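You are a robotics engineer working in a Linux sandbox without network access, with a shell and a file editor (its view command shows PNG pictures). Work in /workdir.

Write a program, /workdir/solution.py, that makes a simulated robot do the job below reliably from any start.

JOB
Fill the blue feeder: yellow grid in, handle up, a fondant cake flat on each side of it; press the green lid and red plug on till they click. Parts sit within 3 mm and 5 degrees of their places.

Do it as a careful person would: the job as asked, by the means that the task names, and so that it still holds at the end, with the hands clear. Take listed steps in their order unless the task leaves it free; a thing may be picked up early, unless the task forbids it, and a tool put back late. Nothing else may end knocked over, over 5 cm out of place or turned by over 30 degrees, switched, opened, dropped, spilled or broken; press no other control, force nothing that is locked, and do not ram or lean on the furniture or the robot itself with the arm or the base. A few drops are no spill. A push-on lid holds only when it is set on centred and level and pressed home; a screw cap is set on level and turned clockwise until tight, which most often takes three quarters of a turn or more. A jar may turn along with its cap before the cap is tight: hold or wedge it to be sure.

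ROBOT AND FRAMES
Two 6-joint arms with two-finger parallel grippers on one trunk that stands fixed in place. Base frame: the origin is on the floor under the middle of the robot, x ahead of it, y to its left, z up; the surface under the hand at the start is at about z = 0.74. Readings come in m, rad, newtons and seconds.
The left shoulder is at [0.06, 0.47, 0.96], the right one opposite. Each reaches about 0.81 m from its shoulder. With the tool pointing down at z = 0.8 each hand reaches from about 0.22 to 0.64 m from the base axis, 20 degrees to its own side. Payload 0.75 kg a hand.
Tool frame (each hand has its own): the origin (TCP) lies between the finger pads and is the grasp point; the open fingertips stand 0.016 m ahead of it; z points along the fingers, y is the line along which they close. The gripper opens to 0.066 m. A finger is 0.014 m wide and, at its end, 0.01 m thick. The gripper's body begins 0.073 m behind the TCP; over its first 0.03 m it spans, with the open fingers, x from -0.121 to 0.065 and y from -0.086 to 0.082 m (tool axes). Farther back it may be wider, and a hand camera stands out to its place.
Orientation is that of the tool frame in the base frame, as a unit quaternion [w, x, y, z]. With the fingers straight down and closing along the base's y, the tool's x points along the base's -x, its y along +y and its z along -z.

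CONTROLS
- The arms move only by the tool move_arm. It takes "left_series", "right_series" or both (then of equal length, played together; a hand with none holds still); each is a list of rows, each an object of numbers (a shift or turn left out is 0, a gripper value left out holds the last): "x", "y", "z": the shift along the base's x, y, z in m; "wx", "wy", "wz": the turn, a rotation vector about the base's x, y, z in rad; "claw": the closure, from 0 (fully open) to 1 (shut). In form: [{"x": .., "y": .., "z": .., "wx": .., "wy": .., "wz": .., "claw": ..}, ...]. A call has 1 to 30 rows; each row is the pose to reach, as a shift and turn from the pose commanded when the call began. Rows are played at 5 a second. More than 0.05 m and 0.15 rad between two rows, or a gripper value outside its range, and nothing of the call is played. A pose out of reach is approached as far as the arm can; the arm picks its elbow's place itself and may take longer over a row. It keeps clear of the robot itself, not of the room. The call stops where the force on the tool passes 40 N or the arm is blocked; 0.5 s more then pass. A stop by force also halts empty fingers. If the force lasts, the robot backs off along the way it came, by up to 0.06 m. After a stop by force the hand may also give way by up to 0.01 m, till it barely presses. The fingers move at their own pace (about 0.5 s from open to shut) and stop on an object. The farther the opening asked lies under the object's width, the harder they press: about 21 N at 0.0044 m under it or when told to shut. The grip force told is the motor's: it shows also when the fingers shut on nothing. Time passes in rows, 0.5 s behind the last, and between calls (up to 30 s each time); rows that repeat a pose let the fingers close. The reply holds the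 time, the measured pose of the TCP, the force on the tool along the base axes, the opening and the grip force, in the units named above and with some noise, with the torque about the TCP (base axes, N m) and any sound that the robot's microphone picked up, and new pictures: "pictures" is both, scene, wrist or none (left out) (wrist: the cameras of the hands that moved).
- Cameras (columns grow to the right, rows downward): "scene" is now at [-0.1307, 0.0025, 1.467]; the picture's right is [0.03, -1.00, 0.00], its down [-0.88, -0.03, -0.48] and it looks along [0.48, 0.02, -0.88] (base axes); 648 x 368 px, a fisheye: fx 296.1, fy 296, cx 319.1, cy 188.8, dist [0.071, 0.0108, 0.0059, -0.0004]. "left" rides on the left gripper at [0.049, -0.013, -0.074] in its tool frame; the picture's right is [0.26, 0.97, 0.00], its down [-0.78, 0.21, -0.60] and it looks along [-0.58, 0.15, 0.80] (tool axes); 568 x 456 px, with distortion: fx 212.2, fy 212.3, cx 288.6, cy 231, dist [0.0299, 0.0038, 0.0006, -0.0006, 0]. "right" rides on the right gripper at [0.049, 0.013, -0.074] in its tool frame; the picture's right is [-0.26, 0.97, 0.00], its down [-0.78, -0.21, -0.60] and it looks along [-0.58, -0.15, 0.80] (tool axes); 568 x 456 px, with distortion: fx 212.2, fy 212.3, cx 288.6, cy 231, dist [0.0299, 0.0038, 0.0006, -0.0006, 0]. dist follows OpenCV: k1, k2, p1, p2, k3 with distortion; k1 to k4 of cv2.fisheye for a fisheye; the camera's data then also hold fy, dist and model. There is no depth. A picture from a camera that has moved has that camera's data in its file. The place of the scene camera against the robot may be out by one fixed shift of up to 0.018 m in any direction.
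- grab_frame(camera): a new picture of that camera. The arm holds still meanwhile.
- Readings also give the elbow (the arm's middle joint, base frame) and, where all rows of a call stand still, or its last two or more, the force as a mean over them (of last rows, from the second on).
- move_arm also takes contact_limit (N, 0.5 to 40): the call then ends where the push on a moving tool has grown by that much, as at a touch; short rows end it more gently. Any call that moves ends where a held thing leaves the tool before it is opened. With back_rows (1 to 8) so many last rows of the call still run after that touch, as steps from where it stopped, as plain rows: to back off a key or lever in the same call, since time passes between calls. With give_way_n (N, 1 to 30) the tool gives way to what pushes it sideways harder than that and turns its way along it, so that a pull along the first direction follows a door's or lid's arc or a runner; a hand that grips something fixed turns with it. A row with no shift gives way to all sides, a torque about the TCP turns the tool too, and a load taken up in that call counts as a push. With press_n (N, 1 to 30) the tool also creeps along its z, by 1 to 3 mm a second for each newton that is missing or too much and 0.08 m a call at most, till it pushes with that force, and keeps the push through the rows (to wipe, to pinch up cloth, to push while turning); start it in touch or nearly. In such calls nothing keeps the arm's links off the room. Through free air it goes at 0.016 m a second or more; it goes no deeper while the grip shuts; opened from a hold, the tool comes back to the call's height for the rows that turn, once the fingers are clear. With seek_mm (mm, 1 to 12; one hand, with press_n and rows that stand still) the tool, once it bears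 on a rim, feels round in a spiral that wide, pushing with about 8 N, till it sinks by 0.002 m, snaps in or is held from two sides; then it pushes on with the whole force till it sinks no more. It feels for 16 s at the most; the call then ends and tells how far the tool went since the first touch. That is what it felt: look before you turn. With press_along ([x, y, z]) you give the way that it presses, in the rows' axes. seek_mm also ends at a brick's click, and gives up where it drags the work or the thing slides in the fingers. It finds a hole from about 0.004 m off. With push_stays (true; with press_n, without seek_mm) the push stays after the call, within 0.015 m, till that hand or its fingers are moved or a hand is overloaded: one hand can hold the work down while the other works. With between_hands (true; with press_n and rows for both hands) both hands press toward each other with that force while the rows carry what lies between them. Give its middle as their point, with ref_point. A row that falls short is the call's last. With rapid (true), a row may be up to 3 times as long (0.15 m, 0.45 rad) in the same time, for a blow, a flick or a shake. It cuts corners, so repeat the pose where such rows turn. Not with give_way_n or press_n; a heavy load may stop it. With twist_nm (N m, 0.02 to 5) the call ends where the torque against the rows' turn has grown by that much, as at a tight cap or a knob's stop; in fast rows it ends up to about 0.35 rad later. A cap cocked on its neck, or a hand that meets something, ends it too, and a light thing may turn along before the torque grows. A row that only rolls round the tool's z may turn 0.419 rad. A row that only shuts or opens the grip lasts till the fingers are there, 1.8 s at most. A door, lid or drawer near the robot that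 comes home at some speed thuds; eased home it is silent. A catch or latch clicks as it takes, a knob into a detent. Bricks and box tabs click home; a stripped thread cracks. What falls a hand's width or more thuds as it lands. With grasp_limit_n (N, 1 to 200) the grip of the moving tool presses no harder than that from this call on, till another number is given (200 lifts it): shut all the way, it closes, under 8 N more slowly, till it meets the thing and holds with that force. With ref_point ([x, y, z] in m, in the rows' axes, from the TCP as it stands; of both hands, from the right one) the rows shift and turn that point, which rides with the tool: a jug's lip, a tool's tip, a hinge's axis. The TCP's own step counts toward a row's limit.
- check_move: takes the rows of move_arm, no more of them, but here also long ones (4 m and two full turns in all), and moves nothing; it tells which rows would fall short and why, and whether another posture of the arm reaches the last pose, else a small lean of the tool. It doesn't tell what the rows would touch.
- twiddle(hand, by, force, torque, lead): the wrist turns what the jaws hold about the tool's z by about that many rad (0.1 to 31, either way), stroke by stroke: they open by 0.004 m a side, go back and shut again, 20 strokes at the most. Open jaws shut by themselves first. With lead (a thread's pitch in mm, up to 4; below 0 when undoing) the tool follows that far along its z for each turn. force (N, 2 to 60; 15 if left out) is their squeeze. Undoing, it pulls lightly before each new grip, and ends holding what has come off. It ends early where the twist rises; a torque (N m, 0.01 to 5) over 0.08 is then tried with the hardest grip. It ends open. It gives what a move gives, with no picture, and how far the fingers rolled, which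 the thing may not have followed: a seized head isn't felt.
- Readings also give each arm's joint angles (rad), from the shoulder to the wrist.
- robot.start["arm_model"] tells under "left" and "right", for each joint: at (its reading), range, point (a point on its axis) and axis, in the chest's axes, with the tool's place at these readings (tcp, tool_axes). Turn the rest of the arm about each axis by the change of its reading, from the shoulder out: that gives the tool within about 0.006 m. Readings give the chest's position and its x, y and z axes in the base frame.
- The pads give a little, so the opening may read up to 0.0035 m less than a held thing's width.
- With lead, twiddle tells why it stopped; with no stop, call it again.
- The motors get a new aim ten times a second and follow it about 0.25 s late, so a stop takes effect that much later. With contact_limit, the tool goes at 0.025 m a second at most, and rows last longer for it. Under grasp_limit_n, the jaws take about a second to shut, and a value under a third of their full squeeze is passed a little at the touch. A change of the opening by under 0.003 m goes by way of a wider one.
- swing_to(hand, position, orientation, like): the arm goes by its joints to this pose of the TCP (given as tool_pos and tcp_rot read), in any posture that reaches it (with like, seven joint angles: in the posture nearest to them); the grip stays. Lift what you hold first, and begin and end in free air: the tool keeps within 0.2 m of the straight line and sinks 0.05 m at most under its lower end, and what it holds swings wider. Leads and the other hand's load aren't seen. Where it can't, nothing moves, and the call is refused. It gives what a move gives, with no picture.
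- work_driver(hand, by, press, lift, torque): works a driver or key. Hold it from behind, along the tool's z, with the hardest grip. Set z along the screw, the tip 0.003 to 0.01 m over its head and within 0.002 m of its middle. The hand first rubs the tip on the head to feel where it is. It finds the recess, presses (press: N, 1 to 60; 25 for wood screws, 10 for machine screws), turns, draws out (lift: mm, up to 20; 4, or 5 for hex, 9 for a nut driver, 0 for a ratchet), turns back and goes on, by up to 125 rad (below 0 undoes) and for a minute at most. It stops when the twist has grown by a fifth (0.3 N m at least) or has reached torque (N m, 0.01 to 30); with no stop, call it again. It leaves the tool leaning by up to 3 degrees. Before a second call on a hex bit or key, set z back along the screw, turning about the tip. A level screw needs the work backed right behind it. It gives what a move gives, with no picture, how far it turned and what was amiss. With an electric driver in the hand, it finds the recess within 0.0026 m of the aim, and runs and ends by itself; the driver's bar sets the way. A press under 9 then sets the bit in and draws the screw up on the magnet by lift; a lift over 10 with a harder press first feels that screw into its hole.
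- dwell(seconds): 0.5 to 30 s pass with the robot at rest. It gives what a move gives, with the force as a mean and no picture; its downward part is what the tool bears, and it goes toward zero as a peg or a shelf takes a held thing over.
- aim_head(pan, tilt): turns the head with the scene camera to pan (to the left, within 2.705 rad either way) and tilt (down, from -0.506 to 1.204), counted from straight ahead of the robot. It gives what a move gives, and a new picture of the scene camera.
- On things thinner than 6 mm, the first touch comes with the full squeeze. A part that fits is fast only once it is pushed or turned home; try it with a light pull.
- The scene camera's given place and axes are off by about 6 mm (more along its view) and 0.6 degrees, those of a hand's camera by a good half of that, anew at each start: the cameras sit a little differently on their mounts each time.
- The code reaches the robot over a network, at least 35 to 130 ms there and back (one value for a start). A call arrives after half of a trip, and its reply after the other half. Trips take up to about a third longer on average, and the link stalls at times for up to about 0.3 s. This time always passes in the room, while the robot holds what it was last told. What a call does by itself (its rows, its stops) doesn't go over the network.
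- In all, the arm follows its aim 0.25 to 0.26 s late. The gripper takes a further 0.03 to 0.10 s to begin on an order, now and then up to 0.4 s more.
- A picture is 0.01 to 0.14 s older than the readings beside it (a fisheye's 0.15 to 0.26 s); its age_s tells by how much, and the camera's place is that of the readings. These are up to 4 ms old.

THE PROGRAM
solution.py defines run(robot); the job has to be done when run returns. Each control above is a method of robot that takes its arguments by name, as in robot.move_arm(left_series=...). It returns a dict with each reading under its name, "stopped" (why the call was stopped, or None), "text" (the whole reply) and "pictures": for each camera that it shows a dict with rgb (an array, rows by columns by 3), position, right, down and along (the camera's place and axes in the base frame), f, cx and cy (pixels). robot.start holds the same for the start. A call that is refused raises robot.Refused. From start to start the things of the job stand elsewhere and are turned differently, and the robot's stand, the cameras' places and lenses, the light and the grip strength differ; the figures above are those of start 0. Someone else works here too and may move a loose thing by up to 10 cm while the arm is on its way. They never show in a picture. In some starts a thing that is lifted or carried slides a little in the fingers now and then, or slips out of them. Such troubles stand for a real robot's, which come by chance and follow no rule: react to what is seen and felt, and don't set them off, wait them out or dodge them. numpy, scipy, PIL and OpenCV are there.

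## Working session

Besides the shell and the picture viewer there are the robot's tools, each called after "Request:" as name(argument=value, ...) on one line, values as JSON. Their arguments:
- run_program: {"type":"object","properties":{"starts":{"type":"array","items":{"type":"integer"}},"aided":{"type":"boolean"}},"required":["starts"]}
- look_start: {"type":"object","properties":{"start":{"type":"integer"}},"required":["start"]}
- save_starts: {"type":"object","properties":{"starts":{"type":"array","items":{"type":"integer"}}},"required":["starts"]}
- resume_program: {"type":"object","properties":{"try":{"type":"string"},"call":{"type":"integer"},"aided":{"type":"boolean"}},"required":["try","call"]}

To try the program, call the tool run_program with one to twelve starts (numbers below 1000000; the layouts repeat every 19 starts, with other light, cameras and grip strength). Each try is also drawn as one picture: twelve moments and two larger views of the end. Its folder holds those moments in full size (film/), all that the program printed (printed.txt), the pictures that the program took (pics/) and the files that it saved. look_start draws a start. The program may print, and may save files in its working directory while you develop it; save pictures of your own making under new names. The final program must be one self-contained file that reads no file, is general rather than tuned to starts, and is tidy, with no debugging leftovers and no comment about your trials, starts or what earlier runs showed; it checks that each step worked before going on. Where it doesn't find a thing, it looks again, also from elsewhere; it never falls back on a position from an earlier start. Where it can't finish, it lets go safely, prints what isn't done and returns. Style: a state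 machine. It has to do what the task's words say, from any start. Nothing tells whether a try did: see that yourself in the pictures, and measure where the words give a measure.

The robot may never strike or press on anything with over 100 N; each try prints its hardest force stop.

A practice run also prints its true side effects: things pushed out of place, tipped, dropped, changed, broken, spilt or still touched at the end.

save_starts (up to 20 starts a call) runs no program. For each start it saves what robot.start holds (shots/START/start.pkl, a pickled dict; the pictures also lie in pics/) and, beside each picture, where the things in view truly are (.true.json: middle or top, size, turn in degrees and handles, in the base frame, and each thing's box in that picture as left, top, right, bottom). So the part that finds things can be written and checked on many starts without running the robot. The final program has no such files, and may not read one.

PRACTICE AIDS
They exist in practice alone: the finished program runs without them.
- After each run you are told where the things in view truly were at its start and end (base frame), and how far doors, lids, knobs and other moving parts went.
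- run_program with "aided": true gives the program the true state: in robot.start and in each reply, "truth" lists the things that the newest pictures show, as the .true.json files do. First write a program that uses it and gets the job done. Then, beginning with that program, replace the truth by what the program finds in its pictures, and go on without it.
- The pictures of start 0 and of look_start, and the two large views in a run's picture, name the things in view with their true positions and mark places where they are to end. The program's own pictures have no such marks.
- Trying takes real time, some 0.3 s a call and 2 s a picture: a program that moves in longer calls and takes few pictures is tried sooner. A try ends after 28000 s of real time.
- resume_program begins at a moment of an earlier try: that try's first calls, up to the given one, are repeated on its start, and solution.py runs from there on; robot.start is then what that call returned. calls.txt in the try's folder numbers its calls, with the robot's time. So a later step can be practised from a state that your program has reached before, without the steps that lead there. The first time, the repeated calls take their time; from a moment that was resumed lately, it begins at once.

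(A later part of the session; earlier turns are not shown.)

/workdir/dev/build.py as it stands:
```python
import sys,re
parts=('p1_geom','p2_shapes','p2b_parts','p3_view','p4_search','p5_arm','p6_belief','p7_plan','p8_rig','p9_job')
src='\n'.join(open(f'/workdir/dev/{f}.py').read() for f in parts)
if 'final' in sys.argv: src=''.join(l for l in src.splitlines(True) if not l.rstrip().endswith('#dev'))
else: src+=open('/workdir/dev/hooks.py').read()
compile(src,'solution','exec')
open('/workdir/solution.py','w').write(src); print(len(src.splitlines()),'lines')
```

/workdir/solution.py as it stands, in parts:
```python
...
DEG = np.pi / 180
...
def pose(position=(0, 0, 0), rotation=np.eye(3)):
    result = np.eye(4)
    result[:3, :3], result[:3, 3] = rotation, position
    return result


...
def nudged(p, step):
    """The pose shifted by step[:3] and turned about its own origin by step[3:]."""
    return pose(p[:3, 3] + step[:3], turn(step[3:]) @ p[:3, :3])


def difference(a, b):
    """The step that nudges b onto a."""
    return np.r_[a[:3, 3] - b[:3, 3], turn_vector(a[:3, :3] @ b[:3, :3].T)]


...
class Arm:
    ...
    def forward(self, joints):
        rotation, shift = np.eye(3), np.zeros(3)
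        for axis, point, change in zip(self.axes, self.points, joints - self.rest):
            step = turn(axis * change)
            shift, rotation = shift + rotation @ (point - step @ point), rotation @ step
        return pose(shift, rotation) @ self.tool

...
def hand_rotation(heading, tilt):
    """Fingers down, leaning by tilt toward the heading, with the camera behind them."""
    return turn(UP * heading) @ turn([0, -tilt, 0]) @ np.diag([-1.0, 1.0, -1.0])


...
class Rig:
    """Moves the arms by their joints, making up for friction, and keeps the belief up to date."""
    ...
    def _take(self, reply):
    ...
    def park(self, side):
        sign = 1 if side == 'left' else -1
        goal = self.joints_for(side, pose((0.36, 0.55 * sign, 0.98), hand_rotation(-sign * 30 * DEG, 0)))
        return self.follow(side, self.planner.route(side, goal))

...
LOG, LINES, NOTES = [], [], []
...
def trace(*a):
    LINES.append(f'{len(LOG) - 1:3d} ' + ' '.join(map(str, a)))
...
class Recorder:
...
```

```bash
cd /workdir; cut -c1-200 runs/006_start0/trace.txt | sed 's/  */ /g'
```

```text
 3 move dcmd [ 677.1 734.6 -528.4 -0.5 -219.9 -892.1] dq [ 670.0 733.0 -517.0 9.0 -213.0 -897.0] lag [ 9.1 3.6 -13.4 -12.5 -4.9 6.9] [-4.2, 5.4, 2.2] [0.22, 0.14, 0.0]
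 4 A dcmd [ 0.0 0.0 0.0 0.0 0.0 0.0] dq [ 0.0 0.0 -16.0 5.0 2.0 -7.0] lag [ 9.1 3.6 2.6 -17.5 -6.9 13.9] [1.9, -1.4, 3.0] [0.18, 0.19, 0.01]
 5 A dcmd [ 0.0 0.0 0.0 0.0 0.0 0.0] dq [ 2.0 -2.0 9.0 -3.0 -10.0 2.0] lag [ 7.1 5.6 -6.4 -14.5 3.1 11.9] [0.0, -0.2, 2.7] [0.07, 0.17, 0.03]
 6 A dcmd [ 0.0 0.0 0.0 0.0 0.0 0.0] dq [ -2.0 -1.0 0.0 -2.0 0.0 -2.0] lag [ 9.1 6.6 -6.4 -12.5 3.1 13.9] [0.0, -0.5, 3.6] [0.18, 0.21, 0.0]
 7 A dcmd [ 0.0 0.0 0.0 0.0 0.0 0.0] dq [ 0.0 3.0 -5.0 5.0 5.0 -3.0] lag [ 9.1 3.6 -1.4 -17.5 -1.9 16.9] [1.2, -1.2, 3.8] [0.2, 0.18, -0.02]
 8 A dcmd [ 0.0 0.0 0.0 0.0 0.0 0.0] dq [ 4.0 0.0 3.0 -3.0 -5.0 3.0] lag [ 5.1 3.6 -4.4 -14.5 3.1 13.9] [-2.5, 3.5, 2.1] [-0.06, -0.12, -0.01]
 9 B dcmd [ 0.0 0.0 0.0 0.0 0.0 0.0] dq [ -4.0 0.0 -3.0 2.0 3.0 -3.0] lag [ 9.1 3.6 -1.4 -16.5 0.1 16.9] [1.3, -0.8, 3.2] [0.18, 0.21, 0.03]
 10 B dcmd [ 0.0 0.0 0.0 0.0 0.0 0.0] dq [ 0.0 -5.0 7.0 -2.0 -3.0 8.0] lag [ 9.1 8.6 -8.4 -14.5 3.1 8.9] [0.6, -1.1, 3.5] [0.18, 0.23, 0.02]
 11 B dcmd [ 0.0 0.0 0.0 0.0 0.0 0.0] dq [ 0.0 -4.0 5.0 0.0 -4.0 -3.0] lag [ 9.1 12.6 -13.4 -14.5 7.1 11.9] [0.7, 0.7, 3.5] [0.1, 0.18, 0.01]
 12 B dcmd [ 0.0 0.0 0.0 0.0 0.0 0.0] dq [ 0.0 6.0 -7.0 0.0 5.0 2.0] lag [ 9.1 6.6 -6.4 -14.5 2.1 9.9] [0.8, -0.8, 3.4] [0.14, 0.24, -0.01]
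 13 A+ dcmd [ 0.4 -0.4 1.9 0.3 -1.6 1.1] dq [ 2.0 0.0 2.0 -2.0 -3.0 0.0] lag [ 7.5 6.2 -6.5 -12.2 3.5 10.9] [2.2, -1.3, 4.0] [0.19, 0.23, 0.04]
 14 A+ dcmd [ 3.5 3.2 -4.0 -4.1 -0.3 -1.0] dq [ 2.0 5.0 -5.0 2.0 0.0 -11.0] lag [ 9.1 4.4 -5.6 -18.3 3.3 21.0] [0.6, -1.0, 3.8] [0.19, 0.16, 0.02]
 15 A+ dcmd [ -10.9 -3.5 -1.6 1.6 0.2 -1.1] dq [ -12.0 -2.0 -4.0 0.0 5.0 7.0] lag [ 10.2 2.9 -3.2 -16.7 -1.5 12.9] [-2.4, 2.8, 2.6] [0.02, 0.06, 0.04]
 16 A+ dcmd [ 8.2 3.8 3.4 6.3 -0.4 2.0] dq [ 7.0 0.0 9.0 7.0 -7.0 0.0] lag [ 11.4 6.7 -8.8 -17.4 5.2 14.9] [0.4, -0.5, 3.9] [0.14, 0.19, 0.0]
 17 A+ dcmd [ 1.5 -2.8 -1.8 -6.9 0.6 -0.4] dq [ 3.0 4.0 -11.0 -11.0 7.0 0.0] lag [ 9.9 -0.1 0.3 -13.2 -1.2 14.5] [-3.0, 2.5, 0.9] [-0.2, -0.06, 0.05]
 18 A+ dcmd [ -5.7 -0.9 1.8 4.4 2.0 0.4] dq [ -7.0 -11.0 9.0 9.0 -2.0 0.0] lag [ 11.1 10.0 -6.9 -17.9 2.8 14.9] [0.0, -0.5, 3.6] [0.16, 0.21, 0.02]
 19 B+ dcmd [ 1.1 0.2 2.8 2.9 -4.4 3.5] dq [ 4.0 4.0 -2.0 -3.0 2.0 4.0] lag [ 8.2 6.2 -2.1 -12.0 -3.6 14.4] [1.2, -1.1, 4.2] [0.11, 0.2, 0.02]
 20 B+ dcmd [ 6.0 2.7 -1.6 -5.4 8.2 1.3] dq [ 6.0 1.0 4.0 -4.0 5.0 7.0] lag [ 8.2 7.9 -7.7 -13.4 -0.5 8.7] [1.7, -2.2, 4.5] [0.18, 0.24, -0.01]
 21 B+ dcmd [ 1.4 1.6 0.3 -2.7 -4.4 -3.9] dq [ 2.0 2.0 0.0 -3.0 -7.0 -6.0] lag [ 7.6 7.6 -7.4 -13.1 2.1 10.8] [0.6, -0.1, 3.5] [0.14, 0.2, 0.02]
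 22 B+ dcmd [ -9.3 -2.8 0.2 5.7 -3.5 -4.0] dq [ -10.0 -3.0 3.0 7.0 -5.0 -3.0] lag [ 8.3 7.8 -10.2 -14.4 3.6 9.9] [1.2, -2.7, 3.4] [0.14, 0.23, 0.02]
 23 B+ dcmd [ 2.6 -4.7 3.9 -3.6 4.5 1.2] dq [ 2.0 -6.0 4.0 -4.0 5.0 -4.0] lag [ 8.8 9.1 -10.2 -14.0 3.1 15.1] [-0.5, 0.6, 3.1] [0.09, -0.01, -0.01]
 24 B+ dcmd [ 6.1 7.5 -3.3 -5.1 -0.8 2.8] dq [ 5.0 11.0 -7.0 -2.0 2.0 7.0] lag [ 9.9 5.6 -6.5 -17.1 0.3 10.9] [0.8, -0.8, 3.5] [0.16, 0.24, 0.03]
 25 C dcmd [ 3.0 3.0 3.0 -3.0 -3.0 3.0] dq [ 5.0 3.0 0.0 -5.0 -2.0 0.0] lag [ 7.9 5.6 -3.5 -15.1 -0.7 13.9] [-0.6, 0.3, 3.9] [-0.01, 0.08, 0.0]
 26 C dcmd [ 3.0 3.0 3.0 -3.0 -3.0 3.0] dq [ 3.0 2.0 3.0 -2.0 -5.0 2.0] lag [ 7.9 6.6 -3.5 -16.1 1.3 14.9] [0.4, -1.1, 3.3] [0.15, 0.21, 0.01]
 27 C dcmd [ 3.0 3.0 3.0 -3.0 -3.0 3.0] dq [ 2.0 4.0 2.0 -5.0 0.0 4.0] lag [ 8.9 5.6 -2.5 -14.1 -1.7 13.9] [1.4, -1.5, 2.6] [0.13, 0.17, 0.02]
 28 C dcmd [ 3.0 3.0 3.0 -3.0 -3.0 3.0] dq [ 2.0 1.0 7.0 0.0 -7.0 3.0] lag [ 9.9 7.6 -6.5 -17.1 2.3 13.9] [1.7, -0.8, 3.9] [0.16, 0.21, 0.07]
 29 C dcmd [ 3.0 3.0 3.0 -3.0 -3.0 3.0] dq [ 5.0 5.0 0.0 -5.0 0.0 7.0] lag [ 7.9 5.6 -3.5 -15.1 -0.7 9.9] [0.5, 0.0, 3.0] [0.07, 0.18, 0.03]
 30 C dcmd [ 3.0 3.0 3.0 -3.0 -3.0 3.0] dq [ 2.0 2.0 3.0 0.0 -3.0 4.0] lag [ 8.9 6.6 -3.5 -18.1 -0.7 8.9] [0.2, -0.4, 2.2] [0.2, 0.22, 0.04]
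 31 C dcmd [ 3.0 3.0 3.0 -3.0 -3.0 3.0] dq [ 5.0 4.0 2.0 -7.0 -2.0 0.0] lag [ 6.9 5.6 -2.5 -14.1 -1.7 11.9] [0.9, -0.8, 3.2] [0.02, 0.12, 0.03]
 32 C dcmd [ 3.0 3.0 3.0 -3.0 -3.0 3.0] dq [ 0.0 0.0 11.0 0.0 -9.0 0.0] lag [ 9.9 8.6 -10.5 -17.1 4.3 14.9] [1.9, -1.6, 3.6] [0.19, 0.2, 0.06]
 33 D dcmd [ -5.0 -5.0 -5.0 5.0 5.0 -5.0] dq [ 0.0 0.0 0.0 0.0 5.0 0.0] lag [ 4.9 3.6 -15.5 -12.1 4.3 9.9] [-3.1, 5.0, -0.5] [-0.24, -0.08, 0.06]
 34 D dcmd [ -5.0 -5.0 -5.0 5.0 5.0 -5.0] dq [ -2.0 0.0 -7.0 0.0 9.0 -4.0] lag [ 1.9 -1.4 -13.5 -7.1 0.3 8.9] [-5.6, 7.6, -0.4] [-0.09, -0.15, 0.02]
 35 D dcmd [ -5.0 -5.0 -5.0 5.0 5.0 -5.0] dq [ -5.0 0.0 -2.0 5.0 2.0 0.0] lag [ 1.9 -6.4 -16.5 -7.1 3.3 3.9] [-3.7, 5.4, -3.0] [-0.18, -0.21, -0.03]
 36 D dcmd [ -5.0 -5.0 -5.0 5.0 5.0 -5.0] dq [ -7.0 0.0 -5.0 11.0 5.0 -12.0] lag [ 3.9 -11.4 -16.5 -13.1 3.3 10.9] [-2.7, 4.5, -2.7] [-0.16, -0.2, -0.04]
 37 D dcmd [ -5.0 -5.0 -5.0 5.0 5.0 -5.0] dq [ -3.0 0.0 -4.0 3.0 5.0 -5.0] lag [ 1.9 -16.4 -17.5 -11.1 3.3 10.9] [-2.1, 1.0, -3.4] [-0.11, -0.17, -0.01]
 38 D dcmd [ -5.0 -5.0 -5.0 5.0 5.0 -5.0] dq [ -7.0 0.0 -5.0 9.0 4.0 -2.0] lag [ 3.9 -21.4 -17.5 -15.1 4.3 7.9] [-1.7, 0.3, -3.9] [-0.06, -0.12, -0.03]
 39 D dcmd [ -5.0 -5.0 -5.0 5.0 5.0 -5.0] dq [ -4.0 0.0 -14.0 0.0 12.0 -4.0] lag [ 2.9 -26.4 -8.5 -10.1 -2.7 6.9] [-0.8, -0.2, -4.9] [-0.2, -0.21, 0.0]
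 40 D dcmd [ -5.0 -5.0 -5.0 5.0 5.0 -5.0] dq [ -3.0 -2.0 -5.0 0.0 5.0 -3.0] lag [ 0.9 -29.4 -8.5 -5.1 -2.7 4.9] [1.8, -1.8, -5.4] [-0.15, -0.22, -0.04]
 41 D dcmd [ -5.0 -5.0 -5.0 5.0 5.0 -5.0] dq [ -11.0 -4.0 -5.0 14.0 4.0 -14.0] lag [ 6.9 -30.4 -8.5 -14.1 -1.7 13.9] [1.1, -1.9, -5.7] [-0.16, -0.19, -0.01]
 42 D dcmd [ -5.0 -5.0 -5.0 5.0 5.0 -5.0] dq [ 0.0 -3.0 -6.0 2.0 5.0 -2.0] lag [ 1.9 -32.4 -7.5 -11.1 -1.7 10.9] [0.8, -0.7, -5.7] [-0.17, -0.24, -0.05]
 43 D dcmd [ -5.0 -5.0 -5.0 5.0 5.0 -5.0] dq [ -8.0 -12.0 0.0 7.0 2.0 0.0] lag [ 4.9 -25.4 -12.5 -13.1 1.3 5.9] [2.2, -3.7, -4.5] [0.01, -0.1, -0.02]
 44 D dcmd [ -5.0 -5.0 -5.0 5.0 5.0 -5.0] dq [ -4.0 0.0 -12.0 1.0 7.0 -5.0] lag [ 3.9 -30.4 -5.5 -9.1 -0.7 5.9] [2.4, -3.2, -5.9] [-0.04, -0.16, -0.03]
 45 D dcmd [ -5.0 -5.0 -5.0 5.0 5.0 -5.0] dq [ -3.0 -4.0 -5.0 4.0 7.0 -5.0] lag [ 1.9 -31.4 -5.5 -8.1 -2.7 5.9] [0.3, -1.5, -5.4] [-0.15, -0.24, 0.0]
 46 D dcmd [ -5.0 -5.0 -5.0 5.0 5.0 -5.0] dq [ -7.0 -7.0 -2.0 7.0 1.0 -11.0] lag [ 3.9 -29.4 -8.5 -10.1 1.3 11.9] [4.6, -6.4, -2.8] [0.19, 0.07, -0.01]
 47 E dcmd [ 5.0 5.0 5.0 -5.0 -5.0 5.0] dq [ 0.0 -1.0 0.0 2.0 -3.0 0.0] lag [ 8.9 -23.4 -3.5 -17.1 -0.7 16.9] [8.7, -10.1, -1.1] [0.19, 0.16, 0.0]
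 48 E dcmd [ 5.0 5.0 5.0 -5.0 -5.0 5.0] dq [ 5.0 0.0 12.0 -6.0 -14.0 6.0] lag [ 8.9 -18.4 -10.5 -16.1 8.3 15.9] [4.8, -5.7, -2.4] [-0.12, -0.1, 0.01]
 49 E dcmd [ 5.0 5.0 5.0 -5.0 -5.0 5.0] dq [ 3.0 0.0 2.0 -1.0 2.0 5.0] lag [ 10.9 -13.4 -7.5 -20.1 1.3 15.9] [1.9, -2.5, -2.0] [-0.2, -0.08, 0.05]
 50 E dcmd [ 5.0 5.0 5.0 -5.0 -5.0 5.0] dq [ 6.0 -2.0 2.0 -9.0 -4.0 10.0] lag [ 9.9 -6.4 -4.5 -16.1 0.3 10.9] [3.7, -5.1, -0.1] [-0.01, 0.09, -0.01]
 51 E dcmd [ 5.0 5.0 5.0 -5.0 -5.0 5.0] dq [ 5.0 0.0 7.0 -2.0 -9.0 4.0] lag [ 9.9 -1.4 -6.5 -19.1 4.3 11.9] [3.6, -4.2, 2.2] [0.12, 0.2, 0.02]
 52 E dcmd [ 5.0 5.0 5.0 -5.0 -5.0 5.0] dq [ 3.0 0.0 5.0 -3.0 -1.0 0.0] lag [ 11.9 3.6 -6.5 -21.1 0.3 16.9] [-0.4, 2.0, 1.7] [-0.08, 0.09, 0.0]
 53 E dcmd [ 5.0 5.0 5.0 -5.0 -5.0 5.0] dq [ 7.0 2.0 7.0 -11.0 -9.0 10.0] lag [ 9.9 6.6 -8.5 -15.1 4.3 11.9] [1.4, -1.1, 3.6] [0.16, 0.24, 0.03]
 54 E dcmd [ 5.0 5.0 5.0 -5.0 -5.0 5.0] dq [ 6.0 3.0 4.0 -5.0 -4.0 0.0] lag [ 8.9 8.6 -7.5 -15.1 3.3 16.9] [0.7, -0.7, 3.1] [0.16, 0.19, 0.03]
 55 E dcmd [ 5.0 5.0 5.0 -5.0 -5.0 5.0] dq [ 6.0 5.0 5.0 -7.0 -5.0 9.0] lag [ 7.9 8.6 -7.5 -13.1 3.3 12.9] [1.4, -0.1, 2.9] [0.03, 0.13, -0.02]
 56 E dcmd [ 5.0 5.0 5.0 -5.0 -5.0 5.0] dq [ 2.0 6.0 7.0 0.0 -5.0 2.0] lag [ 10.9 7.6 -9.5 -18.1 3.3 15.9] [-2.6, 2.7, 2.4] [-0.22, -0.12, -0.01]
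 57 E dcmd [ 5.0 5.0 5.0 -5.0 -5.0 5.0] dq [ 7.0 5.0 3.0 -5.0 -2.0 10.0] lag [ 8.9 7.6 -7.5 -18.1 0.3 10.9] [1.2, -0.3, 3.6] [0.14, 0.2, 0.03]
 58 E dcmd [ 5.0 5.0 5.0 -5.0 -5.0 5.0] dq [ 5.0 5.0 2.0 -5.0 0.0 0.0] lag [ 8.9 7.6 -4.5 -18.1 -4.7 15.9] [1.7, -0.9, 3.4] [0.18, 0.19, 0.02]
 59 E dcmd [ 5.0 5.0 5.0 -5.0 -5.0 5.0] dq [ 4.0 3.0 7.0 -6.0 -7.0 5.0] lag [ 9.9 9.6 -6.5 -17.1 -2.7 15.9] [1.1, -1.5, 3.9] [0.19, 0.17, 0.05]
 60 E dcmd [ 5.0 5.0 5.0 -5.0 -5.0 5.0] dq [ 5.0 11.0 5.0 -7.0 -8.0 4.0] lag [ 9.9 3.6 -6.5 -15.1 0.3 16.9] [-1.9, 5.0, 1.6] [-0.15, -0.03, 0.04]
 61 move dcmd [-287.2 125.7 -216.7 523.7 -227.2 -511.4] dq [-283.0 131.0 -213.0 520.0 -213.0 -506.0] lag [ 5.7 -1.7 -10.2 -11.4 -13.9 11.5] [-10.5, 7.8, 2.0] [0.1, 0.04, -0.07]
 62 A dcmd [ 0.0 0.0 0.0 0.0 0.0 0.0] dq [ -3.0 -2.0 -3.0 0.0 -9.0 3.0] lag [ 8.7 0.3 -7.2 -11.4 -4.9 8.5] [3.5, -2.0, 2.9] [0.2, 0.13, -0.16]
 63 A dcmd [ 0.0 0.0 0.0 0.0 0.0 0.0] dq [ 0.0 0.0 2.0 6.0 0.0 -5.0] lag [ 8.7 0.3 -9.2 -17.4 -4.9 13.5] [3.0, -2.7, 3.3] [0.2, 0.19, -0.13]
 64 A dcmd [ 0.0 0.0 0.0 0.0 0.0 0.0] dq [ 0.0 4.0 -13.0 -4.0 7.0 0.0] lag [ 8.7 -3.7 3.8 -13.4 -11.9 13.5] [1.9, -2.1, 3.6] [0.18, 0.14, -0.15]
 65 A dcmd [ 0.0 0.0 0.0 0.0 0.0 0.0] dq [ 0.0 0.0 0.0 0.0 -4.0 4.0] lag [ 8.7 -3.7 3.8 -13.4 -7.9 9.5] [2.4, -1.4, 4.2] [0.21, 0.14, -0.17]
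 66 A dcmd [ 0.0 0.0 0.0 0.0 0.0 0.0] dq [ 0.0 -2.0 0.0 -2.0 4.0 0.0] lag [ 8.7 -1.7 3.8 -11.4 -11.9 9.5] [0.6, 0.0, 2.2] [0.11, 0.1, -0.1]
 67 B dcmd [ 0.0 0.0 0.0 0.0 0.0 0.0] dq [ 0.0 0.0 9.0 6.0 -7.0 -7.0] lag [ 8.7 -1.7 -5.2 -17.4 -4.9 16.5] [-4.9, 4.1, 1.2] [-0.02, -0.23, 0.13]
 68 B dcmd [ 0.0 0.0 0.0 0.0 0.0 0.0] dq [ 0.0 2.0 -7.0 0.0 7.0 1.0] lag [ 8.7 -3.7 1.8 -17.4 -11.9 15.5] [2.2, -1.2, 3.4] [0.17, 0.13, -0.17]
 69 B dcmd [ 0.0 0.0 0.0 0.0 0.0 0.0] dq [ 2.0 -4.0 4.0 -2.0 -5.0 4.0] lag [ 6.7 0.3 -2.2 -15.4 -6.9 11.5] [-0.4, 0.8, 3.1] [-0.01, 0.28, -0.07]
 70 B dcmd [ 0.0 0.0 0.0 0.0 0.0 0.0] dq [ -2.0 2.0 -4.0 0.0 7.0 -4.0] lag [ 8.7 -1.7 1.8 -15.4 -13.9 15.5] [1.9, -1.2, 3.7] [0.18, 0.18, -0.13]
 71 A+ dcmd [ 0.4 -0.4 1.9 0.3 -1.6 1.1] dq [ 0.0 -2.0 12.0 2.0 -13.0 2.0] lag [ 9.1 -0.1 -8.3 -17.1 -2.5 14.6] [3.2, -1.4, 2.8] [0.17, 0.13, -0.16]
 72 A+ dcmd [ 3.5 3.2 -4.0 -4.1 -0.3 -1.0] dq [ 3.0 5.0 -10.0 -4.0 9.0 -2.0] lag [ 9.6 -1.9 -2.3 -17.2 -11.7 15.6] [-1.9, 2.7, 2.2] [0.08, -0.06, -0.04]
 73 A+ dcmd [ -10.9 -3.5 -1.6 1.6 0.2 -1.1] dq [ -10.0 -1.0 -9.0 -3.0 2.0 6.0] lag [ 8.8 -4.4 5.1 -12.6 -13.5 8.5] [2.3, -1.0, 3.8] [0.2, 0.17, -0.13]
 74 A+ dcmd [ 8.2 3.8 3.4 6.3 -0.4 2.0] dq [ 9.0 0.0 9.0 8.0 -9.0 1.0] lag [ 8.0 -0.6 -0.6 -14.3 -4.9 9.5] [2.0, -1.1, 3.3] [0.18, 0.13, -0.1]
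 75 A+ dcmd [ 1.5 -2.8 -1.8 -6.9 0.6 -0.4] dq [ 0.0 0.0 -2.0 -5.0 5.0 -5.0] lag [ 9.4 -3.4 -0.4 -16.2 -9.2 14.1] [-2.5, 2.6, 1.2] [-0.09, -0.07, 0.07]
 76 A+ dcmd [ -5.7 -0.9 1.8 4.4 2.0 0.4] dq [ -2.0 -6.0 9.0 0.0 -7.0 5.0] lag [ 5.7 1.7 -7.7 -11.8 -0.2 9.5] [1.2, -0.7, 2.8] [0.16, 0.14, -0.17]
 77 B+ dcmd [ 1.1 0.2 2.8 2.9 -4.4 3.5] dq [ 0.0 9.0 -4.0 5.0 6.0 4.0] lag [ 6.8 -7.1 -0.9 -13.9 -10.6 9.0] [-10.9, 7.6, 0.8] [-0.08, -0.23, 0.1]
 78 B+ dcmd [ 6.0 2.7 -1.6 -5.4 8.2 1.3] dq [ 3.0 -7.0 4.0 -3.0 7.0 -5.0] lag [ 9.8 2.6 -6.4 -16.4 -9.5 15.4] [0.8, -0.3, 3.0] [0.18, 0.16, -0.17]
 79 B+ dcmd [ 1.4 1.6 0.3 -2.7 -4.4 -3.9] dq [ 2.0 9.0 -5.0 -4.0 0.0 0.0] lag [ 9.1 -4.8 -1.1 -15.0 -13.9 11.4] [-4.6, 3.9, 2.4] [0.05, -0.14, -0.01]
 80 B+ dcmd [ -9.3 -2.8 0.2 5.7 -3.5 -4.0] dq [ -7.0 -9.0 7.0 4.0 -13.0 -2.0] lag [ 6.9 1.5 -7.9 -13.3 -4.4 9.5] [2.4, -1.7, 2.3] [0.21, 0.17, -0.14]
 81 B+ dcmd [ 2.6 -4.7 3.9 -3.6 4.5 1.2] dq [ 0.0 -3.0 -6.0 -2.0 9.0 2.0] lag [ 9.4 -0.2 2.0 -14.9 -8.9 8.7] [1.3, -1.4, 3.6] [0.19, 0.15, -0.15]
 82 B+ dcmd [ 6.1 7.5 -3.3 -5.1 -0.8 2.8] dq [ 7.0 10.0 -5.0 -7.0 4.0 0.0] lag [ 8.5 -2.8 3.7 -13.0 -13.7 11.5] [1.2, 0.0, 2.9] [0.2, 0.15, -0.15]
 83 C dcmd [ 3.0 3.0 3.0 3.0 -3.0 -3.0] dq [ 4.0 0.0 11.0 4.0 -13.0 -2.0] lag [ 7.5 0.2 -4.3 -14.0 -3.7 10.5] [2.7, -1.8, 2.7] [0.18, 0.17, -0.1]
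 84 C dcmd [ 3.0 3.0 3.0 3.0 -3.0 -3.0] dq [ 0.0 9.0 0.0 0.0 6.0 0.0] lag [ 10.5 -5.8 -1.3 -11.0 -12.7 7.5] [-9.5, 7.5, 1.4] [-0.01, -0.27, 0.1]
 85 C dcmd [ 3.0 3.0 3.0 3.0 -3.0 -3.0] dq [ 5.0 0.0 1.0 3.0 -4.0 -4.0] lag [ 8.5 -2.8 0.7 -11.0 -11.7 8.5] [2.8, -1.0, 2.8] [0.17, 0.12, -0.12]
 86 C dcmd [ 3.0 3.0 3.0 3.0 -3.0 -3.0] dq [ 5.0 0.0 9.0 2.0 -10.0 0.0] lag [ 6.5 0.2 -5.3 -10.0 -4.7 5.5] [3.4, -1.5, 3.2] [0.21, 0.15, -0.16]
 87 C dcmd [ 3.0 3.0 3.0 3.0 -3.0 -3.0] dq [ 0.0 2.0 4.0 9.0 -4.0 -15.0] lag [ 9.5 1.2 -6.3 -16.0 -3.7 17.5] [-2.1, 2.3, 3.0] [0.03, -0.16, 0.01]
 88 C dcmd [ 3.0 3.0 3.0 3.0 -3.0 -3.0] dq [ 5.0 3.0 0.0 0.0 2.0 3.0] lag [ 7.5 1.2 -3.3 -13.0 -8.7 11.5] [-2.4, 2.1, 3.4] [0.13, 0.11, -0.15]
 89 C dcmd [ 3.0 3.0 3.0 3.0 -3.0 -3.0] dq [ 2.0 11.0 3.0 1.0 2.0 -2.0] lag [ 8.5 -6.8 -3.3 -11.0 -13.7 10.5] [-11.4, 8.5, 1.9] [-0.03, -0.24, 0.05]
 90 C dcmd [ 3.0 3.0 3.0 3.0 -3.0 -3.0] dq [ 4.0 1.0 0.0 2.0 -2.0 -1.0] lag [ 7.5 -4.8 -0.3 -10.0 -14.7 8.5] [-3.2, 2.7, 2.9] [0.15, 0.14, -0.12]
 91 D dcmd [ -5.0 -5.0 -5.0 -5.0 5.0 5.0] dq [ 0.0 0.0 0.0 0.0 -2.0 0.0] lag [ 2.5 -9.8 -5.3 -15.0 -7.7 13.5] [1.1, -1.8, 1.1] [0.04, 0.2, -0.04]
 92 D dcmd [ -5.0 -5.0 -5.0 -5.0 5.0 5.0] dq [ -7.0 0.0 0.0 -2.0 2.0 0.0] lag [ 4.5 -14.8 -10.3 -18.0 -4.7 18.5] [-1.1, 1.7, -2.1] [-0.14, -0.13, 0.11]
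 93 D dcmd [ -5.0 -5.0 -5.0 -5.0 5.0 5.0] dq [ -6.0 0.0 -9.0 -3.0 10.0 3.0] lag [ 5.5 -19.8 -6.3 -20.0 -9.7 20.5] [0.7, 0.0, -2.0] [0.08, 0.21, -0.11]
 94 D dcmd [ -5.0 -5.0 -5.0 -5.0 5.0 5.0] dq [ -1.0 0.0 -3.0 -5.0 2.0 9.0] lag [ 1.5 -24.8 -8.3 -20.0 -6.7 16.5] [-3.4, 2.3, -3.6] [-0.17, -0.13, 0.09]
 95 D dcmd [ -5.0 -5.0 -5.0 -5.0 5.0 5.0] dq [ -7.0 0.0 -7.0 -6.0 7.0 5.0] lag [ 3.5 -29.8 -6.3 -19.0 -8.7 16.5] [1.2, 0.0, -4.2] [-0.09, -0.07, 0.06]
 96 D dcmd [ -5.0 -5.0 -5.0 -5.0 5.0 5.0] dq [ -6.0 0.0 -2.0 -10.0 7.0 9.0] lag [ 4.5 -34.8 -9.3 -14.0 -10.7 12.5] [1.2, -1.2, -5.4] [-0.18, -0.17, 0.12]
 97 D dcmd [ -5.0 -5.0 -5.0 -5.0 5.0 5.0] dq [ -3.0 -5.0 -5.0 -5.0 5.0 5.0] lag [ 2.5 -34.8 -9.3 -14.0 -10.7 12.5] [2.7, -1.7, -5.0] [-0.14, -0.07, 0.09]
 98 D dcmd [ -5.0 -5.0 -5.0 -5.0 5.0 5.0] dq [ -7.0 -7.0 -4.0 0.0 2.0 -2.0] lag [ 4.5 -32.8 -10.3 -19.0 -7.7 19.5] [5.0, -4.6, -4.7] [0.08, 0.02, -0.07]
 99 D dcmd [ -5.0 -5.0 -5.0 -5.0 5.0 5.0] dq [ -2.0 -7.0 0.0 -4.0 0.0 4.0] lag [ 1.5 -30.8 -15.3 -20.0 -2.7 20.5] [3.6, -2.8, -5.5] [-0.13, -0.03, 0.08]
100 D dcmd [ -5.0 -5.0 -5.0 -5.0 5.0 5.0] dq [ -5.0 -7.0 -5.0 -5.0 4.0 10.0] lag [ 1.5 -28.8 -15.3 -20.0 -1.7 15.5] [8.3, -5.0, -3.1] [0.04, 0.24, -0.11]
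101 D dcmd [ -5.0 -5.0 -5.0 -5.0 5.0 5.0] dq [ -9.0 0.0 -7.0 -2.0 10.0 2.0] lag [ 5.5 -33.8 -13.3 -23.0 -6.7 18.5] [1.8, -2.2, -5.7] [-0.22, -0.17, 0.1]
102 D dcmd [ -5.0 -5.0 -5.0 -5.0 5.0 5.0] dq [ -5.0 -3.0 -10.0 -5.0 9.0 7.0] lag [ 5.5 -35.8 -8.3 -23.0 -10.7 16.5] [1.2, -1.1, -5.4] [-0.17, -0.17, 0.08]
103 D dcmd [ -5.0 -5.0 -5.0 -5.0 5.0 5.0] dq [ -2.0 0.0 -13.0 -14.0 9.0 10.0] lag [ 2.5 -40.8 -0.3 -14.0 -14.7 11.5] [1.7, -1.1, -5.9] [-0.21, -0.18, 0.08]
104 D dcmd [ -5.0 -5.0 -5.0 -5.0 5.0 5.0] dq [ -7.0 -6.0 -3.0 -3.0 3.0 4.0] lag [ 4.5 -39.8 -2.3 -16.0 -12.7 12.5] [3.6, -1.5, -5.6] [-0.21, -0.14, 0.1]
105 E dcmd [ 5.0 5.0 5.0 5.0 -5.0 -5.0] dq [ 0.0 -3.0 0.0 0.0 -5.0 2.0] lag [ 9.5 -31.8 2.7 -11.0 -12.7 5.5] [8.8, -6.9, -1.3] [0.18, 0.11, -0.11]
106 E dcmd [ 5.0 5.0 5.0 5.0 -5.0 -5.0] dq [ 7.0 -2.0 5.0 12.0 -7.0 -13.0] lag [ 7.5 -24.8 2.7 -18.0 -10.7 13.5] [11.0, -8.4, -0.2] [0.18, 0.19, -0.14]
107 E dcmd [ 5.0 5.0 5.0 5.0 -5.0 -5.0] dq [ 6.0 0.0 14.0 3.0 -9.0 -1.0] lag [ 6.5 -19.8 -6.3 -16.0 -6.7 9.5] [-5.5, 2.4, -2.2] [-0.12, -0.14, 0.11]
108 E dcmd [ 5.0 5.0 5.0 5.0 -5.0 -5.0] dq [ 6.0 0.0 4.0 0.0 -5.0 0.0] lag [ 5.5 -14.8 -5.3 -11.0 -6.7 4.5] [8.8, -6.1, 1.0] [0.12, 0.19, -0.12]
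109 E dcmd [ 5.0 5.0 5.0 5.0 -5.0 -5.0] dq [ 4.0 0.0 7.0 11.0 -11.0 -13.0] lag [ 6.5 -9.8 -7.3 -17.0 -0.7 12.5] [6.1, -4.0, 0.4] [0.19, 0.16, -0.09]
110 E dcmd [ 5.0 5.0 5.0 5.0 -5.0 -5.0] dq [ 2.0 0.0 0.0 5.0 0.0 -7.0] lag [ 9.5 -4.8 -2.3 -17.0 -5.7 14.5] [-3.7, 2.3, 2.8] [0.07, -0.12, 0.05]
111 E dcmd [ 5.0 5.0 5.0 5.0 -5.0 -5.0] dq [ 10.0 4.0 0.0 0.0 0.0 0.0] lag [ 4.5 -3.8 2.7 -12.0 -10.7 9.5] [-0.9, 0.9, 3.2] [0.07, 0.23, -0.09]
112 E dcmd [ 5.0 5.0 5.0 5.0 -5.0 -5.0] dq [ 2.0 7.0 1.0 0.0 -3.0 0.0] lag [ 7.5 -5.8 6.7 -7.0 -12.7 4.5] [-1.4, 1.5, 3.0] [0.03, -0.11, -0.05]
113 E dcmd [ 5.0 5.0 5.0 5.0 -5.0 -5.0] dq [ 5.0 3.0 14.0 10.0 -9.0 -10.0] lag [ 7.5 -3.8 -2.3 -12.0 -8.7 9.5] [-7.4, 5.8, 1.9] [-0.11, -0.23, 0.11]
114 E dcmd [ 5.0 5.0 5.0 5.0 -5.0 -5.0] dq [ 4.0 0.0 4.0 9.0 -5.0 -10.0] lag [ 8.5 1.2 -1.3 -16.0 -8.7 14.5] [1.2, -1.9, 3.4] [0.19, 0.15, -0.17]
115 E dcmd [ 5.0 5.0 5.0 5.0 -5.0 -5.0] dq [ 5.0 5.0 9.0 4.0 -7.0 -2.0] lag [ 8.5 1.2 -5.3 -15.0 -6.7 11.5] [1.4, -1.7, 3.9] [0.21, 0.17, -0.13]
116 E dcmd [ 5.0 5.0 5.0 5.0 -5.0 -5.0] dq [ 5.0 13.0 0.0 3.0 0.0 -2.0] lag [ 8.5 -6.8 -0.3 -13.0 -11.7 8.5] [-7.0, 5.4, 2.3] [-0.01, -0.19, 0.04]
117 E dcmd [ 5.0 5.0 5.0 5.0 -5.0 -5.0] dq [ 5.0 0.0 8.0 9.0 -9.0 -12.0] lag [ 8.5 -1.8 -3.3 -17.0 -7.7 15.5] [2.6, -1.6, 2.5] [0.19, 0.15, -0.13]
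118 E dcmd [ 5.0 5.0 5.0 5.0 -5.0 -5.0] dq [ 4.0 8.0 5.0 2.0 -2.0 -4.0] lag [ 9.5 -4.8 -3.3 -14.0 -10.7 14.5] [-8.7, 7.3, 1.0] [-0.08, -0.23, 0.07]
```

```bash
cd /workdir; cat > dev/x1.py <<'E'

def run(robot):
    robot=Recorder(robot)
    rig=Rig(robot); side='left'; arm=rig.arms[side]
    np.set_printoptions(precision=1,formatter={'float':'{:5.1f}'.format},linewidth=200)
    st={'C':arm.forward(arm.joints)}
    def go(rows,tag,**kw):
        rows=[np.r_[r,np.zeros(6-len(r))]*1e-3 for r in rows]
        rep=rig._take(robot.move_arm(left_series=[dict(zip(('x','y','z','wx','wy','wz'),map(float,r))) for r in rows],**kw))
        st['C']=nudged(st['C'],rows[-1]); q=rep['left_tcp_rot']
        rd=pose(rep['left_tool_pos'],Rotation.from_quat([*q[1:],q[0]]).as_matrix())
        trace(tag,difference(rd,st['C'])*1e3,'fk',difference(arm.forward(arm.joints),rd)[:3]*1e3,rep['left_contact_force'],rep['t'])
    z=lambda *a:[(0,0,v) for v in a]
    try:
        rig.park('right')
        P=pose((0.48,0.03,0.90),hand_rotation(-np.pi/2,30*DEG))
        d=difference(P,st['C'])*1e3
        go([d*k/28 for k in range(1,29)],'move')
        for k in range(6): go(z(20,40,20,0),'fast')
        for k in range(6): go(z(20,40,20,0,0,0),'fasthold')
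        for k in range(6): go(z(20,40,20,10,4,1,0,0),'ease')
        for k in range(8): go(z(-0.5),'z.5')
        for k in range(8): go(z(-3),'z3')
        for k in range(8): go([(0.5,0,-3)],'x.5z3')
        go(z(20,40,60,80,60,50),'up')
        for k in range(8): go([(0,0,-3,0,0,3)],'z3wz')
        for k in range(8): go([(0.3,0,0)],'x.3')
        for k in range(8): go([(0,-0.3,0)],'y.3')
        for k in range(6): go(z(-2,-4,-6),'zlim',contact_limit=30)
    finally:
        open('trace.txt','w').write('\n'.join(LINES)+'\n')
E
python3 dev/build.py; cat dev/x1.py >> solution.py
```

```text
1262 lines
```

Request:
run_program(starts=[0], aided=true)

```text
start 0: the program ran to its end; ended at 97 s after 76 calls; force stops 0; side effects: none; picture: runs/007_start0/film.png
truly, at the start (base frame, m): fondant feeder middle [0.34, 0.064, 0.767], turned -94.0 degrees; bee grid middle [0.319, 0.212, 0.762], turned -97.0 degrees; fondant cake middle [0.406, 0.47, 0.759], turned 162.0 degrees; fondant cake middle [0.329, 0.319, 0.759], turned 171.0 degrees; feeder lid middle [0.335, -0.087, 0.754], turned -100.0 degrees; vent plug middle [0.354, -0.201, 0.751], turned 70.0 degrees; marker pen middle [0.53, 0.13, 0.749], turned -82.0 degrees; silicone spatula middle [0.56, 0.36, 0.746], turned -86.0 degrees; top wax paper sheet middle [0.614, -0.193, 0.741]; middle wax paper sheet middle [0.613, -0.195, 0.741]; bottom wax paper sheet middle [0.612, -0.197, 0.74]; kitchen scale middle [0.34, -0.335, 0.749], turned -90.0 degrees; wire bow middle [0.548, 0.7, 0.75], turned -90.0 degrees; opened carton front flap middle [0.788, 0.117, 0.985], turned to -0.0 degrees (shut 0.0, open 150.0)
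truly, at the end (base frame, m): fondant feeder middle [0.34, 0.064, 0.767], turned -94.0 degrees; bee grid middle [0.319, 0.212, 0.762], turned -97.0 degrees; fondant cake middle [0.406, 0.47, 0.759], turned 162.0 degrees; fondant cake middle [0.329, 0.319, 0.759], turned 171.0 degrees; feeder lid middle [0.335, -0.087, 0.754], turned -100.0 degrees; vent plug middle [0.354, -0.201, 0.751], turned 70.0 degrees; marker pen middle [0.53, 0.13, 0.749], turned -82.0 degrees; top wax paper sheet middle [0.614, -0.193, 0.741]; middle wax paper sheet middle [0.613, -0.195, 0.741]; bottom wax paper sheet middle [0.612, -0.197, 0.74]; kitchen scale tare button middle [0.264, -0.39, 0.759], slid to -0.0 (shut 0.0, open 0.002); silicone spatula middle [0.56, 0.36, 0.746], turned -86.0 degrees; kitchen scale middle [0.34, -0.335, 0.749], turned -90.0 degrees; opened carton front flap middle [0.788, 0.117, 0.985], turned to -0.0 degrees (shut 0.0, open 150.0); opened carton left flap middle [0.818, 0.181, 0.989], turned to -0.0 degrees (shut 0.0, open 150.0); opened fondant carton middle [0.888, 0.122, 0.863], turned -87.0 degrees
truly, parts that move: opened carton front flap turns from 0 (shut) to 150 (open) degrees: -0 at the start, -0 to -0 on the way, -0 at the end; opened carton left flap turns from 0 (shut) to 150 (open) degrees: -0 at the start, -0 to -0 on the way, -0 at the end; opened carton right flap turns from 0 (shut) to 150 (open) degrees: -0 at the start, -0 to -0 on the way, -0 at the end; kitchen scale tare button slides from 0 (shut) to 2 (open) mm: -0 at the start, -0 to -0 on the way, -0 at the end
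```

```bash
cd /workdir; cut -c1-200 runs/007_start0/trace.txt
```

```text
  3 move [ -0.5   5.1  -5.0   0.0  17.9   1.1] fk [ -0.0   0.2  -0.5] [-11.0, 8.6, 0.9] 16.0
  4 fast [ -0.3   1.4  -0.5  -5.8  11.3  -1.6] fk [  0.1  -0.1   0.3] [3.1, -1.8, 2.6] 17.4
  5 fast [  0.1   1.1   0.4  -7.5   9.6  -2.6] fk [ -0.2   0.0  -0.2] [0.8, -1.0, 4.0] 18.9
  6 fast [  0.1   0.9   0.4  -7.2   9.2  -3.9] fk [  0.4  -0.3   1.1] [2.1, -0.2, 3.3] 20.3
  7 fast [ -0.4   1.5  -1.3  -5.8  14.0  -2.3] fk [  0.2  -0.2   1.1] [2.7, -1.9, 2.8] 21.7
  8 fast [  0.5   0.9   0.2  -7.2   9.9  -1.2] fk [  0.1  -0.3   0.2] [1.8, -1.1, 4.0] 23.1
  9 fast [ -0.2   1.3  -2.2  -4.4  12.7  -1.9] fk [  0.2   0.0   0.3] [2.2, -1.1, 2.8] 24.5
 10 fasthold [ -0.2   1.3  -1.5  -5.8  14.0  -2.3] fk [ -0.1   0.0   0.1] [3.0, -2.9, 2.8] 26.3
 11 fasthold [ -0.3   1.2  -1.3  -4.4  11.9  -4.7] fk [  0.1  -0.0   0.3] [1.5, -2.6, 3.2] 28.1
 12 fasthold [  0.0   1.2  -1.5  -4.4  12.7  -1.9] fk [  0.0  -0.0   0.2] [1.9, -1.3, 2.9] 30.0
 13 fasthold [  0.2   1.0  -0.7  -4.4  11.9  -4.7] fk [ -0.4   0.2  -0.3] [2.3, -2.1, 3.7] 31.8
 14 fasthold [ -0.3   1.3  -2.5  -4.4  11.9  -4.7] fk [  0.1  -0.3   0.7] [1.7, -1.9, 3.4] 33.6
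 15 fasthold [ -0.2   1.3  -1.7  -4.4  11.9  -4.7] fk [  0.2  -0.1   0.4] [1.9, -2.3, 3.1] 35.4
 16 ease [ -0.6   1.6  -2.4  -5.8  13.3  -5.0] fk [  0.1  -0.4   0.6] [-0.8, -0.1, 1.9] 37.6
 17 ease [  0.1   1.2  -1.6  -4.4  12.7  -1.9] fk [ -0.3  -0.0   0.6] [2.3, -2.0, 4.1] 39.8
 18 ease [ -0.6   1.8  -2.8  -4.1  13.0  -0.6] fk [  0.3   0.4   0.1] [2.6, -2.2, 2.8] 42.0
 19 ease [ -0.9   2.4  -3.5  -4.4  15.4  -2.7] fk [  0.1  -0.2   0.2] [4.4, -3.5, 3.3] 44.3
 20 ease [ -0.6   2.2  -3.0  -3.1  14.0  -2.3] fk [  0.1  -0.1  -0.2] [2.5, -2.6, 3.0] 46.5
 21 ease [  0.2   1.4  -1.3  -7.2  12.7  -1.9] fk [  0.4   0.0   0.4] [2.8, -3.1, 3.8] 48.7
 22 z.5 [  0.2   1.4  -1.0  -7.2   9.9  -1.2] fk [  0.2   0.2   0.2] [1.6, -1.0, 3.1] 49.5
 23 z.5 [ -0.3   1.8  -2.5  -4.4  11.9  -4.7] fk [  0.2  -0.0   1.0] [3.1, -2.0, 3.0] 50.3
 24 z.5 [ -0.5   1.9  -2.5  -5.8  13.3  -5.0] fk [  0.4   0.0   0.9] [2.7, -2.0, 2.8] 51.1
 25 z.5 [ -0.4   1.7  -1.9  -5.8  11.3  -1.6] fk [  0.2   0.3  -0.4] [-1.6, 0.3, 2.6] 51.9
 26 z.5 [ -0.3   1.9  -2.5  -5.8  11.3  -1.6] fk [  0.2  -0.1   0.0] [2.6, -1.9, 2.7] 52.7
 27 z.5 [ -0.3   1.9  -2.3  -5.8  11.3  -1.6] fk [ -0.2   0.2  -0.4] [1.7, -2.2, 3.4] 53.6
 28 z.5 [ -0.4   2.0  -2.0  -5.8  14.0  -2.3] fk [ -0.1   0.1  -0.2] [2.1, -1.7, 2.4] 54.4
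 29 z.5 [ -0.5   2.0  -1.6  -5.8  11.3  -1.6] fk [  0.0   0.1  -0.1] [-2.0, 1.4, 2.9] 55.2
 30 z3 [  0.2   1.7   0.1  -7.2   9.9  -1.2] fk [  0.0   0.1  -0.3] [0.5, -0.2, 4.3] 56.0
 31 z3 [  0.0   1.9   0.7  -7.2   9.9  -1.2] fk [ -0.1   0.1   0.1] [1.3, -0.6, 3.0] 56.8
 32 z3 [ -0.7   2.1   0.1  -7.2   9.9  -1.2] fk [  0.4  -0.1  -0.1] [1.4, -1.3, 3.9] 57.6
 33 z3 [ -0.5   2.0  -0.0  -7.5   9.6  -2.6] fk [  0.4   0.0   0.2] [0.8, -1.4, 4.4] 58.4
 34 z3 [ -0.7   1.9  -0.2  -7.5   9.6  -2.6] fk [  0.3   0.3   0.2] [1.0, -0.9, 3.9] 59.2
 35 z3 [ -0.4   1.9  -0.1  -7.5   9.6  -2.6] fk [  0.1   0.0  -0.0] [2.2, -1.3, 3.1] 60.0
 36 z3 [ -0.4   1.8   0.3  -7.2   9.9  -1.2] fk [  0.3   0.2   0.1] [1.7, -1.5, 3.6] 60.9
 37 z3 [ -0.4   1.8   0.6  -8.9   8.2  -2.2] fk [  0.4   0.1   0.0] [1.2, -0.8, 3.8] 61.6
 38 x.5z3 [ -1.2   1.9  -2.7  -4.1  15.0  -4.0] fk [ -0.1  -0.4   0.6] [-5.7, 3.5, 2.6] 62.5
 39 x.5z3 [ -1.0   1.3  -0.5  -5.8  10.6  -4.3] fk [  0.1  -0.6   0.7] [0.7, -0.1, 4.7] 63.3
 40 x.5z3 [ -2.0   1.4  -1.5  -4.4  14.7  -5.4] fk [  0.0  -0.1  -0.1] [-2.7, 1.9, 3.4] 64.1
 41 x.5z3 [ -2.3   1.2  -1.8  -4.4  14.7  -5.4] fk [  0.2   0.1  -0.5] [-3.5, 3.2, 2.5] 64.9
 42 x.5z3 [ -2.1   0.7  -1.6  -5.8  13.3  -5.0] fk [  0.2   0.2  -0.3] [-1.8, 2.3, 3.0] 65.7
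 43 x.5z3 [ -2.5   0.8  -2.5  -4.4  14.7  -5.4] fk [ -0.0   0.2  -0.4] [-4.4, 2.7, 3.0] 66.5
 44 x.5z3 [ -2.4   1.6  -4.0   0.0  19.1  -5.1] fk [  0.8   0.1   0.7] [-7.0, 4.5, 2.5] 67.3
 45 x.5z3 [ -2.9   1.4  -4.0   0.0  19.1  -5.1] fk [  0.4   0.3   0.9] [-8.1, 6.9, 3.0] 68.1
 46 up [ -0.9   0.3  -5.1  -2.7  16.4  -4.4] fk [  0.1   0.1  -0.6] [5.7, -3.0, 1.5] 70.0
 47 z3wz [ -1.3   0.9  -5.5  -2.7  16.4  -7.4] fk [  0.0   0.0  -0.4] [5.8, -3.9, 1.7] 70.8
 48 z3wz [ -1.5   1.0  -4.3  -4.5  14.6 -11.4] fk [  0.2  -0.1  -0.5] [3.5, -3.4, 2.7] 71.6
 49 z3wz [ -1.6   1.2  -2.7  -4.1  16.5  -7.6] fk [  0.1  -0.2  -0.4] [0.4, 0.1, 2.4] 72.7
 50 z3wz [ -1.4   1.4  -2.4  -1.5  19.9  -8.6] fk [  0.2  -0.2   0.4] [-3.8, 3.5, 2.6] 73.5
 51 z3wz [ -0.2   1.6  -3.8  -3.2  11.5  -4.9] fk [  0.2  -0.1   0.1] [2.7, -2.6, 3.9] 74.3
 52 z3wz [ -0.3   1.3  -1.4  -4.5   9.4 -10.3] fk [  0.1   0.1   0.3] [0.2, -0.8, 3.7] 75.1
 53 z3wz [  0.4   1.5  -0.3  -5.9   9.4  -7.4] fk [ -0.1   0.0  -0.1] [1.9, -0.9, 2.2] 75.9
 54 z3wz [  0.8   1.5   0.7  -5.9   7.4  -7.0] fk [  0.1  -0.1   0.0] [1.9, -1.3, 3.5] 76.7
 55 x.3 [  0.4   1.6   0.4  -4.5   8.8  -7.3] fk [  0.2  -0.2   0.3] [1.1, -1.0, 3.8] 77.5
 56 x.3 [ -0.0   1.7   0.1  -4.5   8.8  -7.3] fk [  0.3  -0.3   0.6] [0.3, -0.2, 3.2] 78.5
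 57 x.3 [ -0.3   1.8  -0.4  -4.5   8.8  -7.3] fk [  0.2  -0.3  -0.1] [1.0, 0.0, 3.5] 79.3
 58 x.3 [ -0.8   1.7  -0.7  -4.5   8.8  -7.3] fk [  0.0   0.1  -0.5] [-0.4, -0.2, 3.5] 80.1
 59 x.3 [ -1.1   1.9  -2.0  -2.8  10.6  -6.3] fk [ -0.1   0.0  -0.4] [-4.9, 3.1, 1.6] 80.9
 60 x.3 [ -1.4   1.9  -2.2  -1.5  11.9  -6.7] fk [ -0.1   0.0  -0.2] [-4.4, 3.3, 2.3] 81.7
 61 x.3 [ -1.7   1.9  -2.3  -1.5  11.9  -6.7] fk [ -0.1   0.0  -0.1] [-4.4, 3.9, 1.1] 82.5
 62 x.3 [ -2.0   1.8  -3.1  -1.5  11.9  -6.7] fk [  0.1  -0.1   0.2] [-8.7, 6.8, 1.3] 83.3
 63 y.3 [ -2.0   2.1  -3.4  -1.5  11.9  -6.7] fk [  0.1  -0.1   0.5] [-7.4, 5.6, 2.0] 84.1
 64 y.3 [ -2.0   2.8  -4.5  -0.1  13.3  -7.1] fk [  0.1  -0.4   1.0] [-11.7, 8.3, 0.4] 84.9
 65 y.3 [ -1.9   3.0  -4.5  -0.1  13.3  -7.1] fk [  0.0  -0.4   0.1] [-11.3, 8.1, 0.8] 85.7
 66 y.3 [ -1.3   2.8  -4.0  -0.1  13.3  -7.1] fk [  0.3  -0.3   0.3] [-11.2, 9.0, 0.6] 86.5
 67 y.3 [ -1.3   3.0  -4.0  -0.1  13.3  -7.1] fk [  0.3  -0.2   0.3] [-10.9, 8.1, -0.2] 87.3
 68 y.3 [ -1.2   3.3  -4.0  -0.1  13.3  -7.1] fk [  0.2  -0.2   0.3] [-10.4, 7.6, 0.4] 88.1
 69 y.3 [ -1.2   3.5  -3.9  -0.1  13.3  -7.1] fk [  0.4  -0.3   0.5] [-9.7, 8.4, 0.3] 89.0
 70 y.3 [ -1.2   3.8  -4.4  -0.1  13.3  -7.1] fk [ -0.1  -0.0  -0.3] [-10.8, 8.4, 0.6] 89.8
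 71 zlim [ -0.9   3.5  -2.7   4.3  15.1  -6.1] fk [ -0.1   0.4  -0.6] [-7.1, 6.0, 2.9] 91.0
 72 zlim [ -0.0   2.9  -0.1  -2.8   7.8  -5.6] fk [  0.2   0.1  -0.3] [1.2, 0.8, 2.9] 92.2
 73 zlim [ -0.2   2.3  -1.1  -3.2  13.7  -5.7] fk [ -0.4  -0.9   0.3] [-1.3, 1.3, 3.3] 93.4
 74 zlim [  0.6   1.6  -0.1  -5.9  10.9  -5.0] fk [ -0.7  -0.5  -0.4] [2.7, -0.5, 4.0] 94.6
 75 zlim [  0.3   1.4   0.7  -5.9  10.2  -7.7] fk [ -0.3  -0.7  -0.6] [0.8, -1.2, 4.0] 95.8
 76 zlim [ -0.0   1.7   0.2  -3.2  10.2  -7.7] fk [ -0.6  -0.5   0.0] [1.7, -0.4, 3.8] 97.1
```

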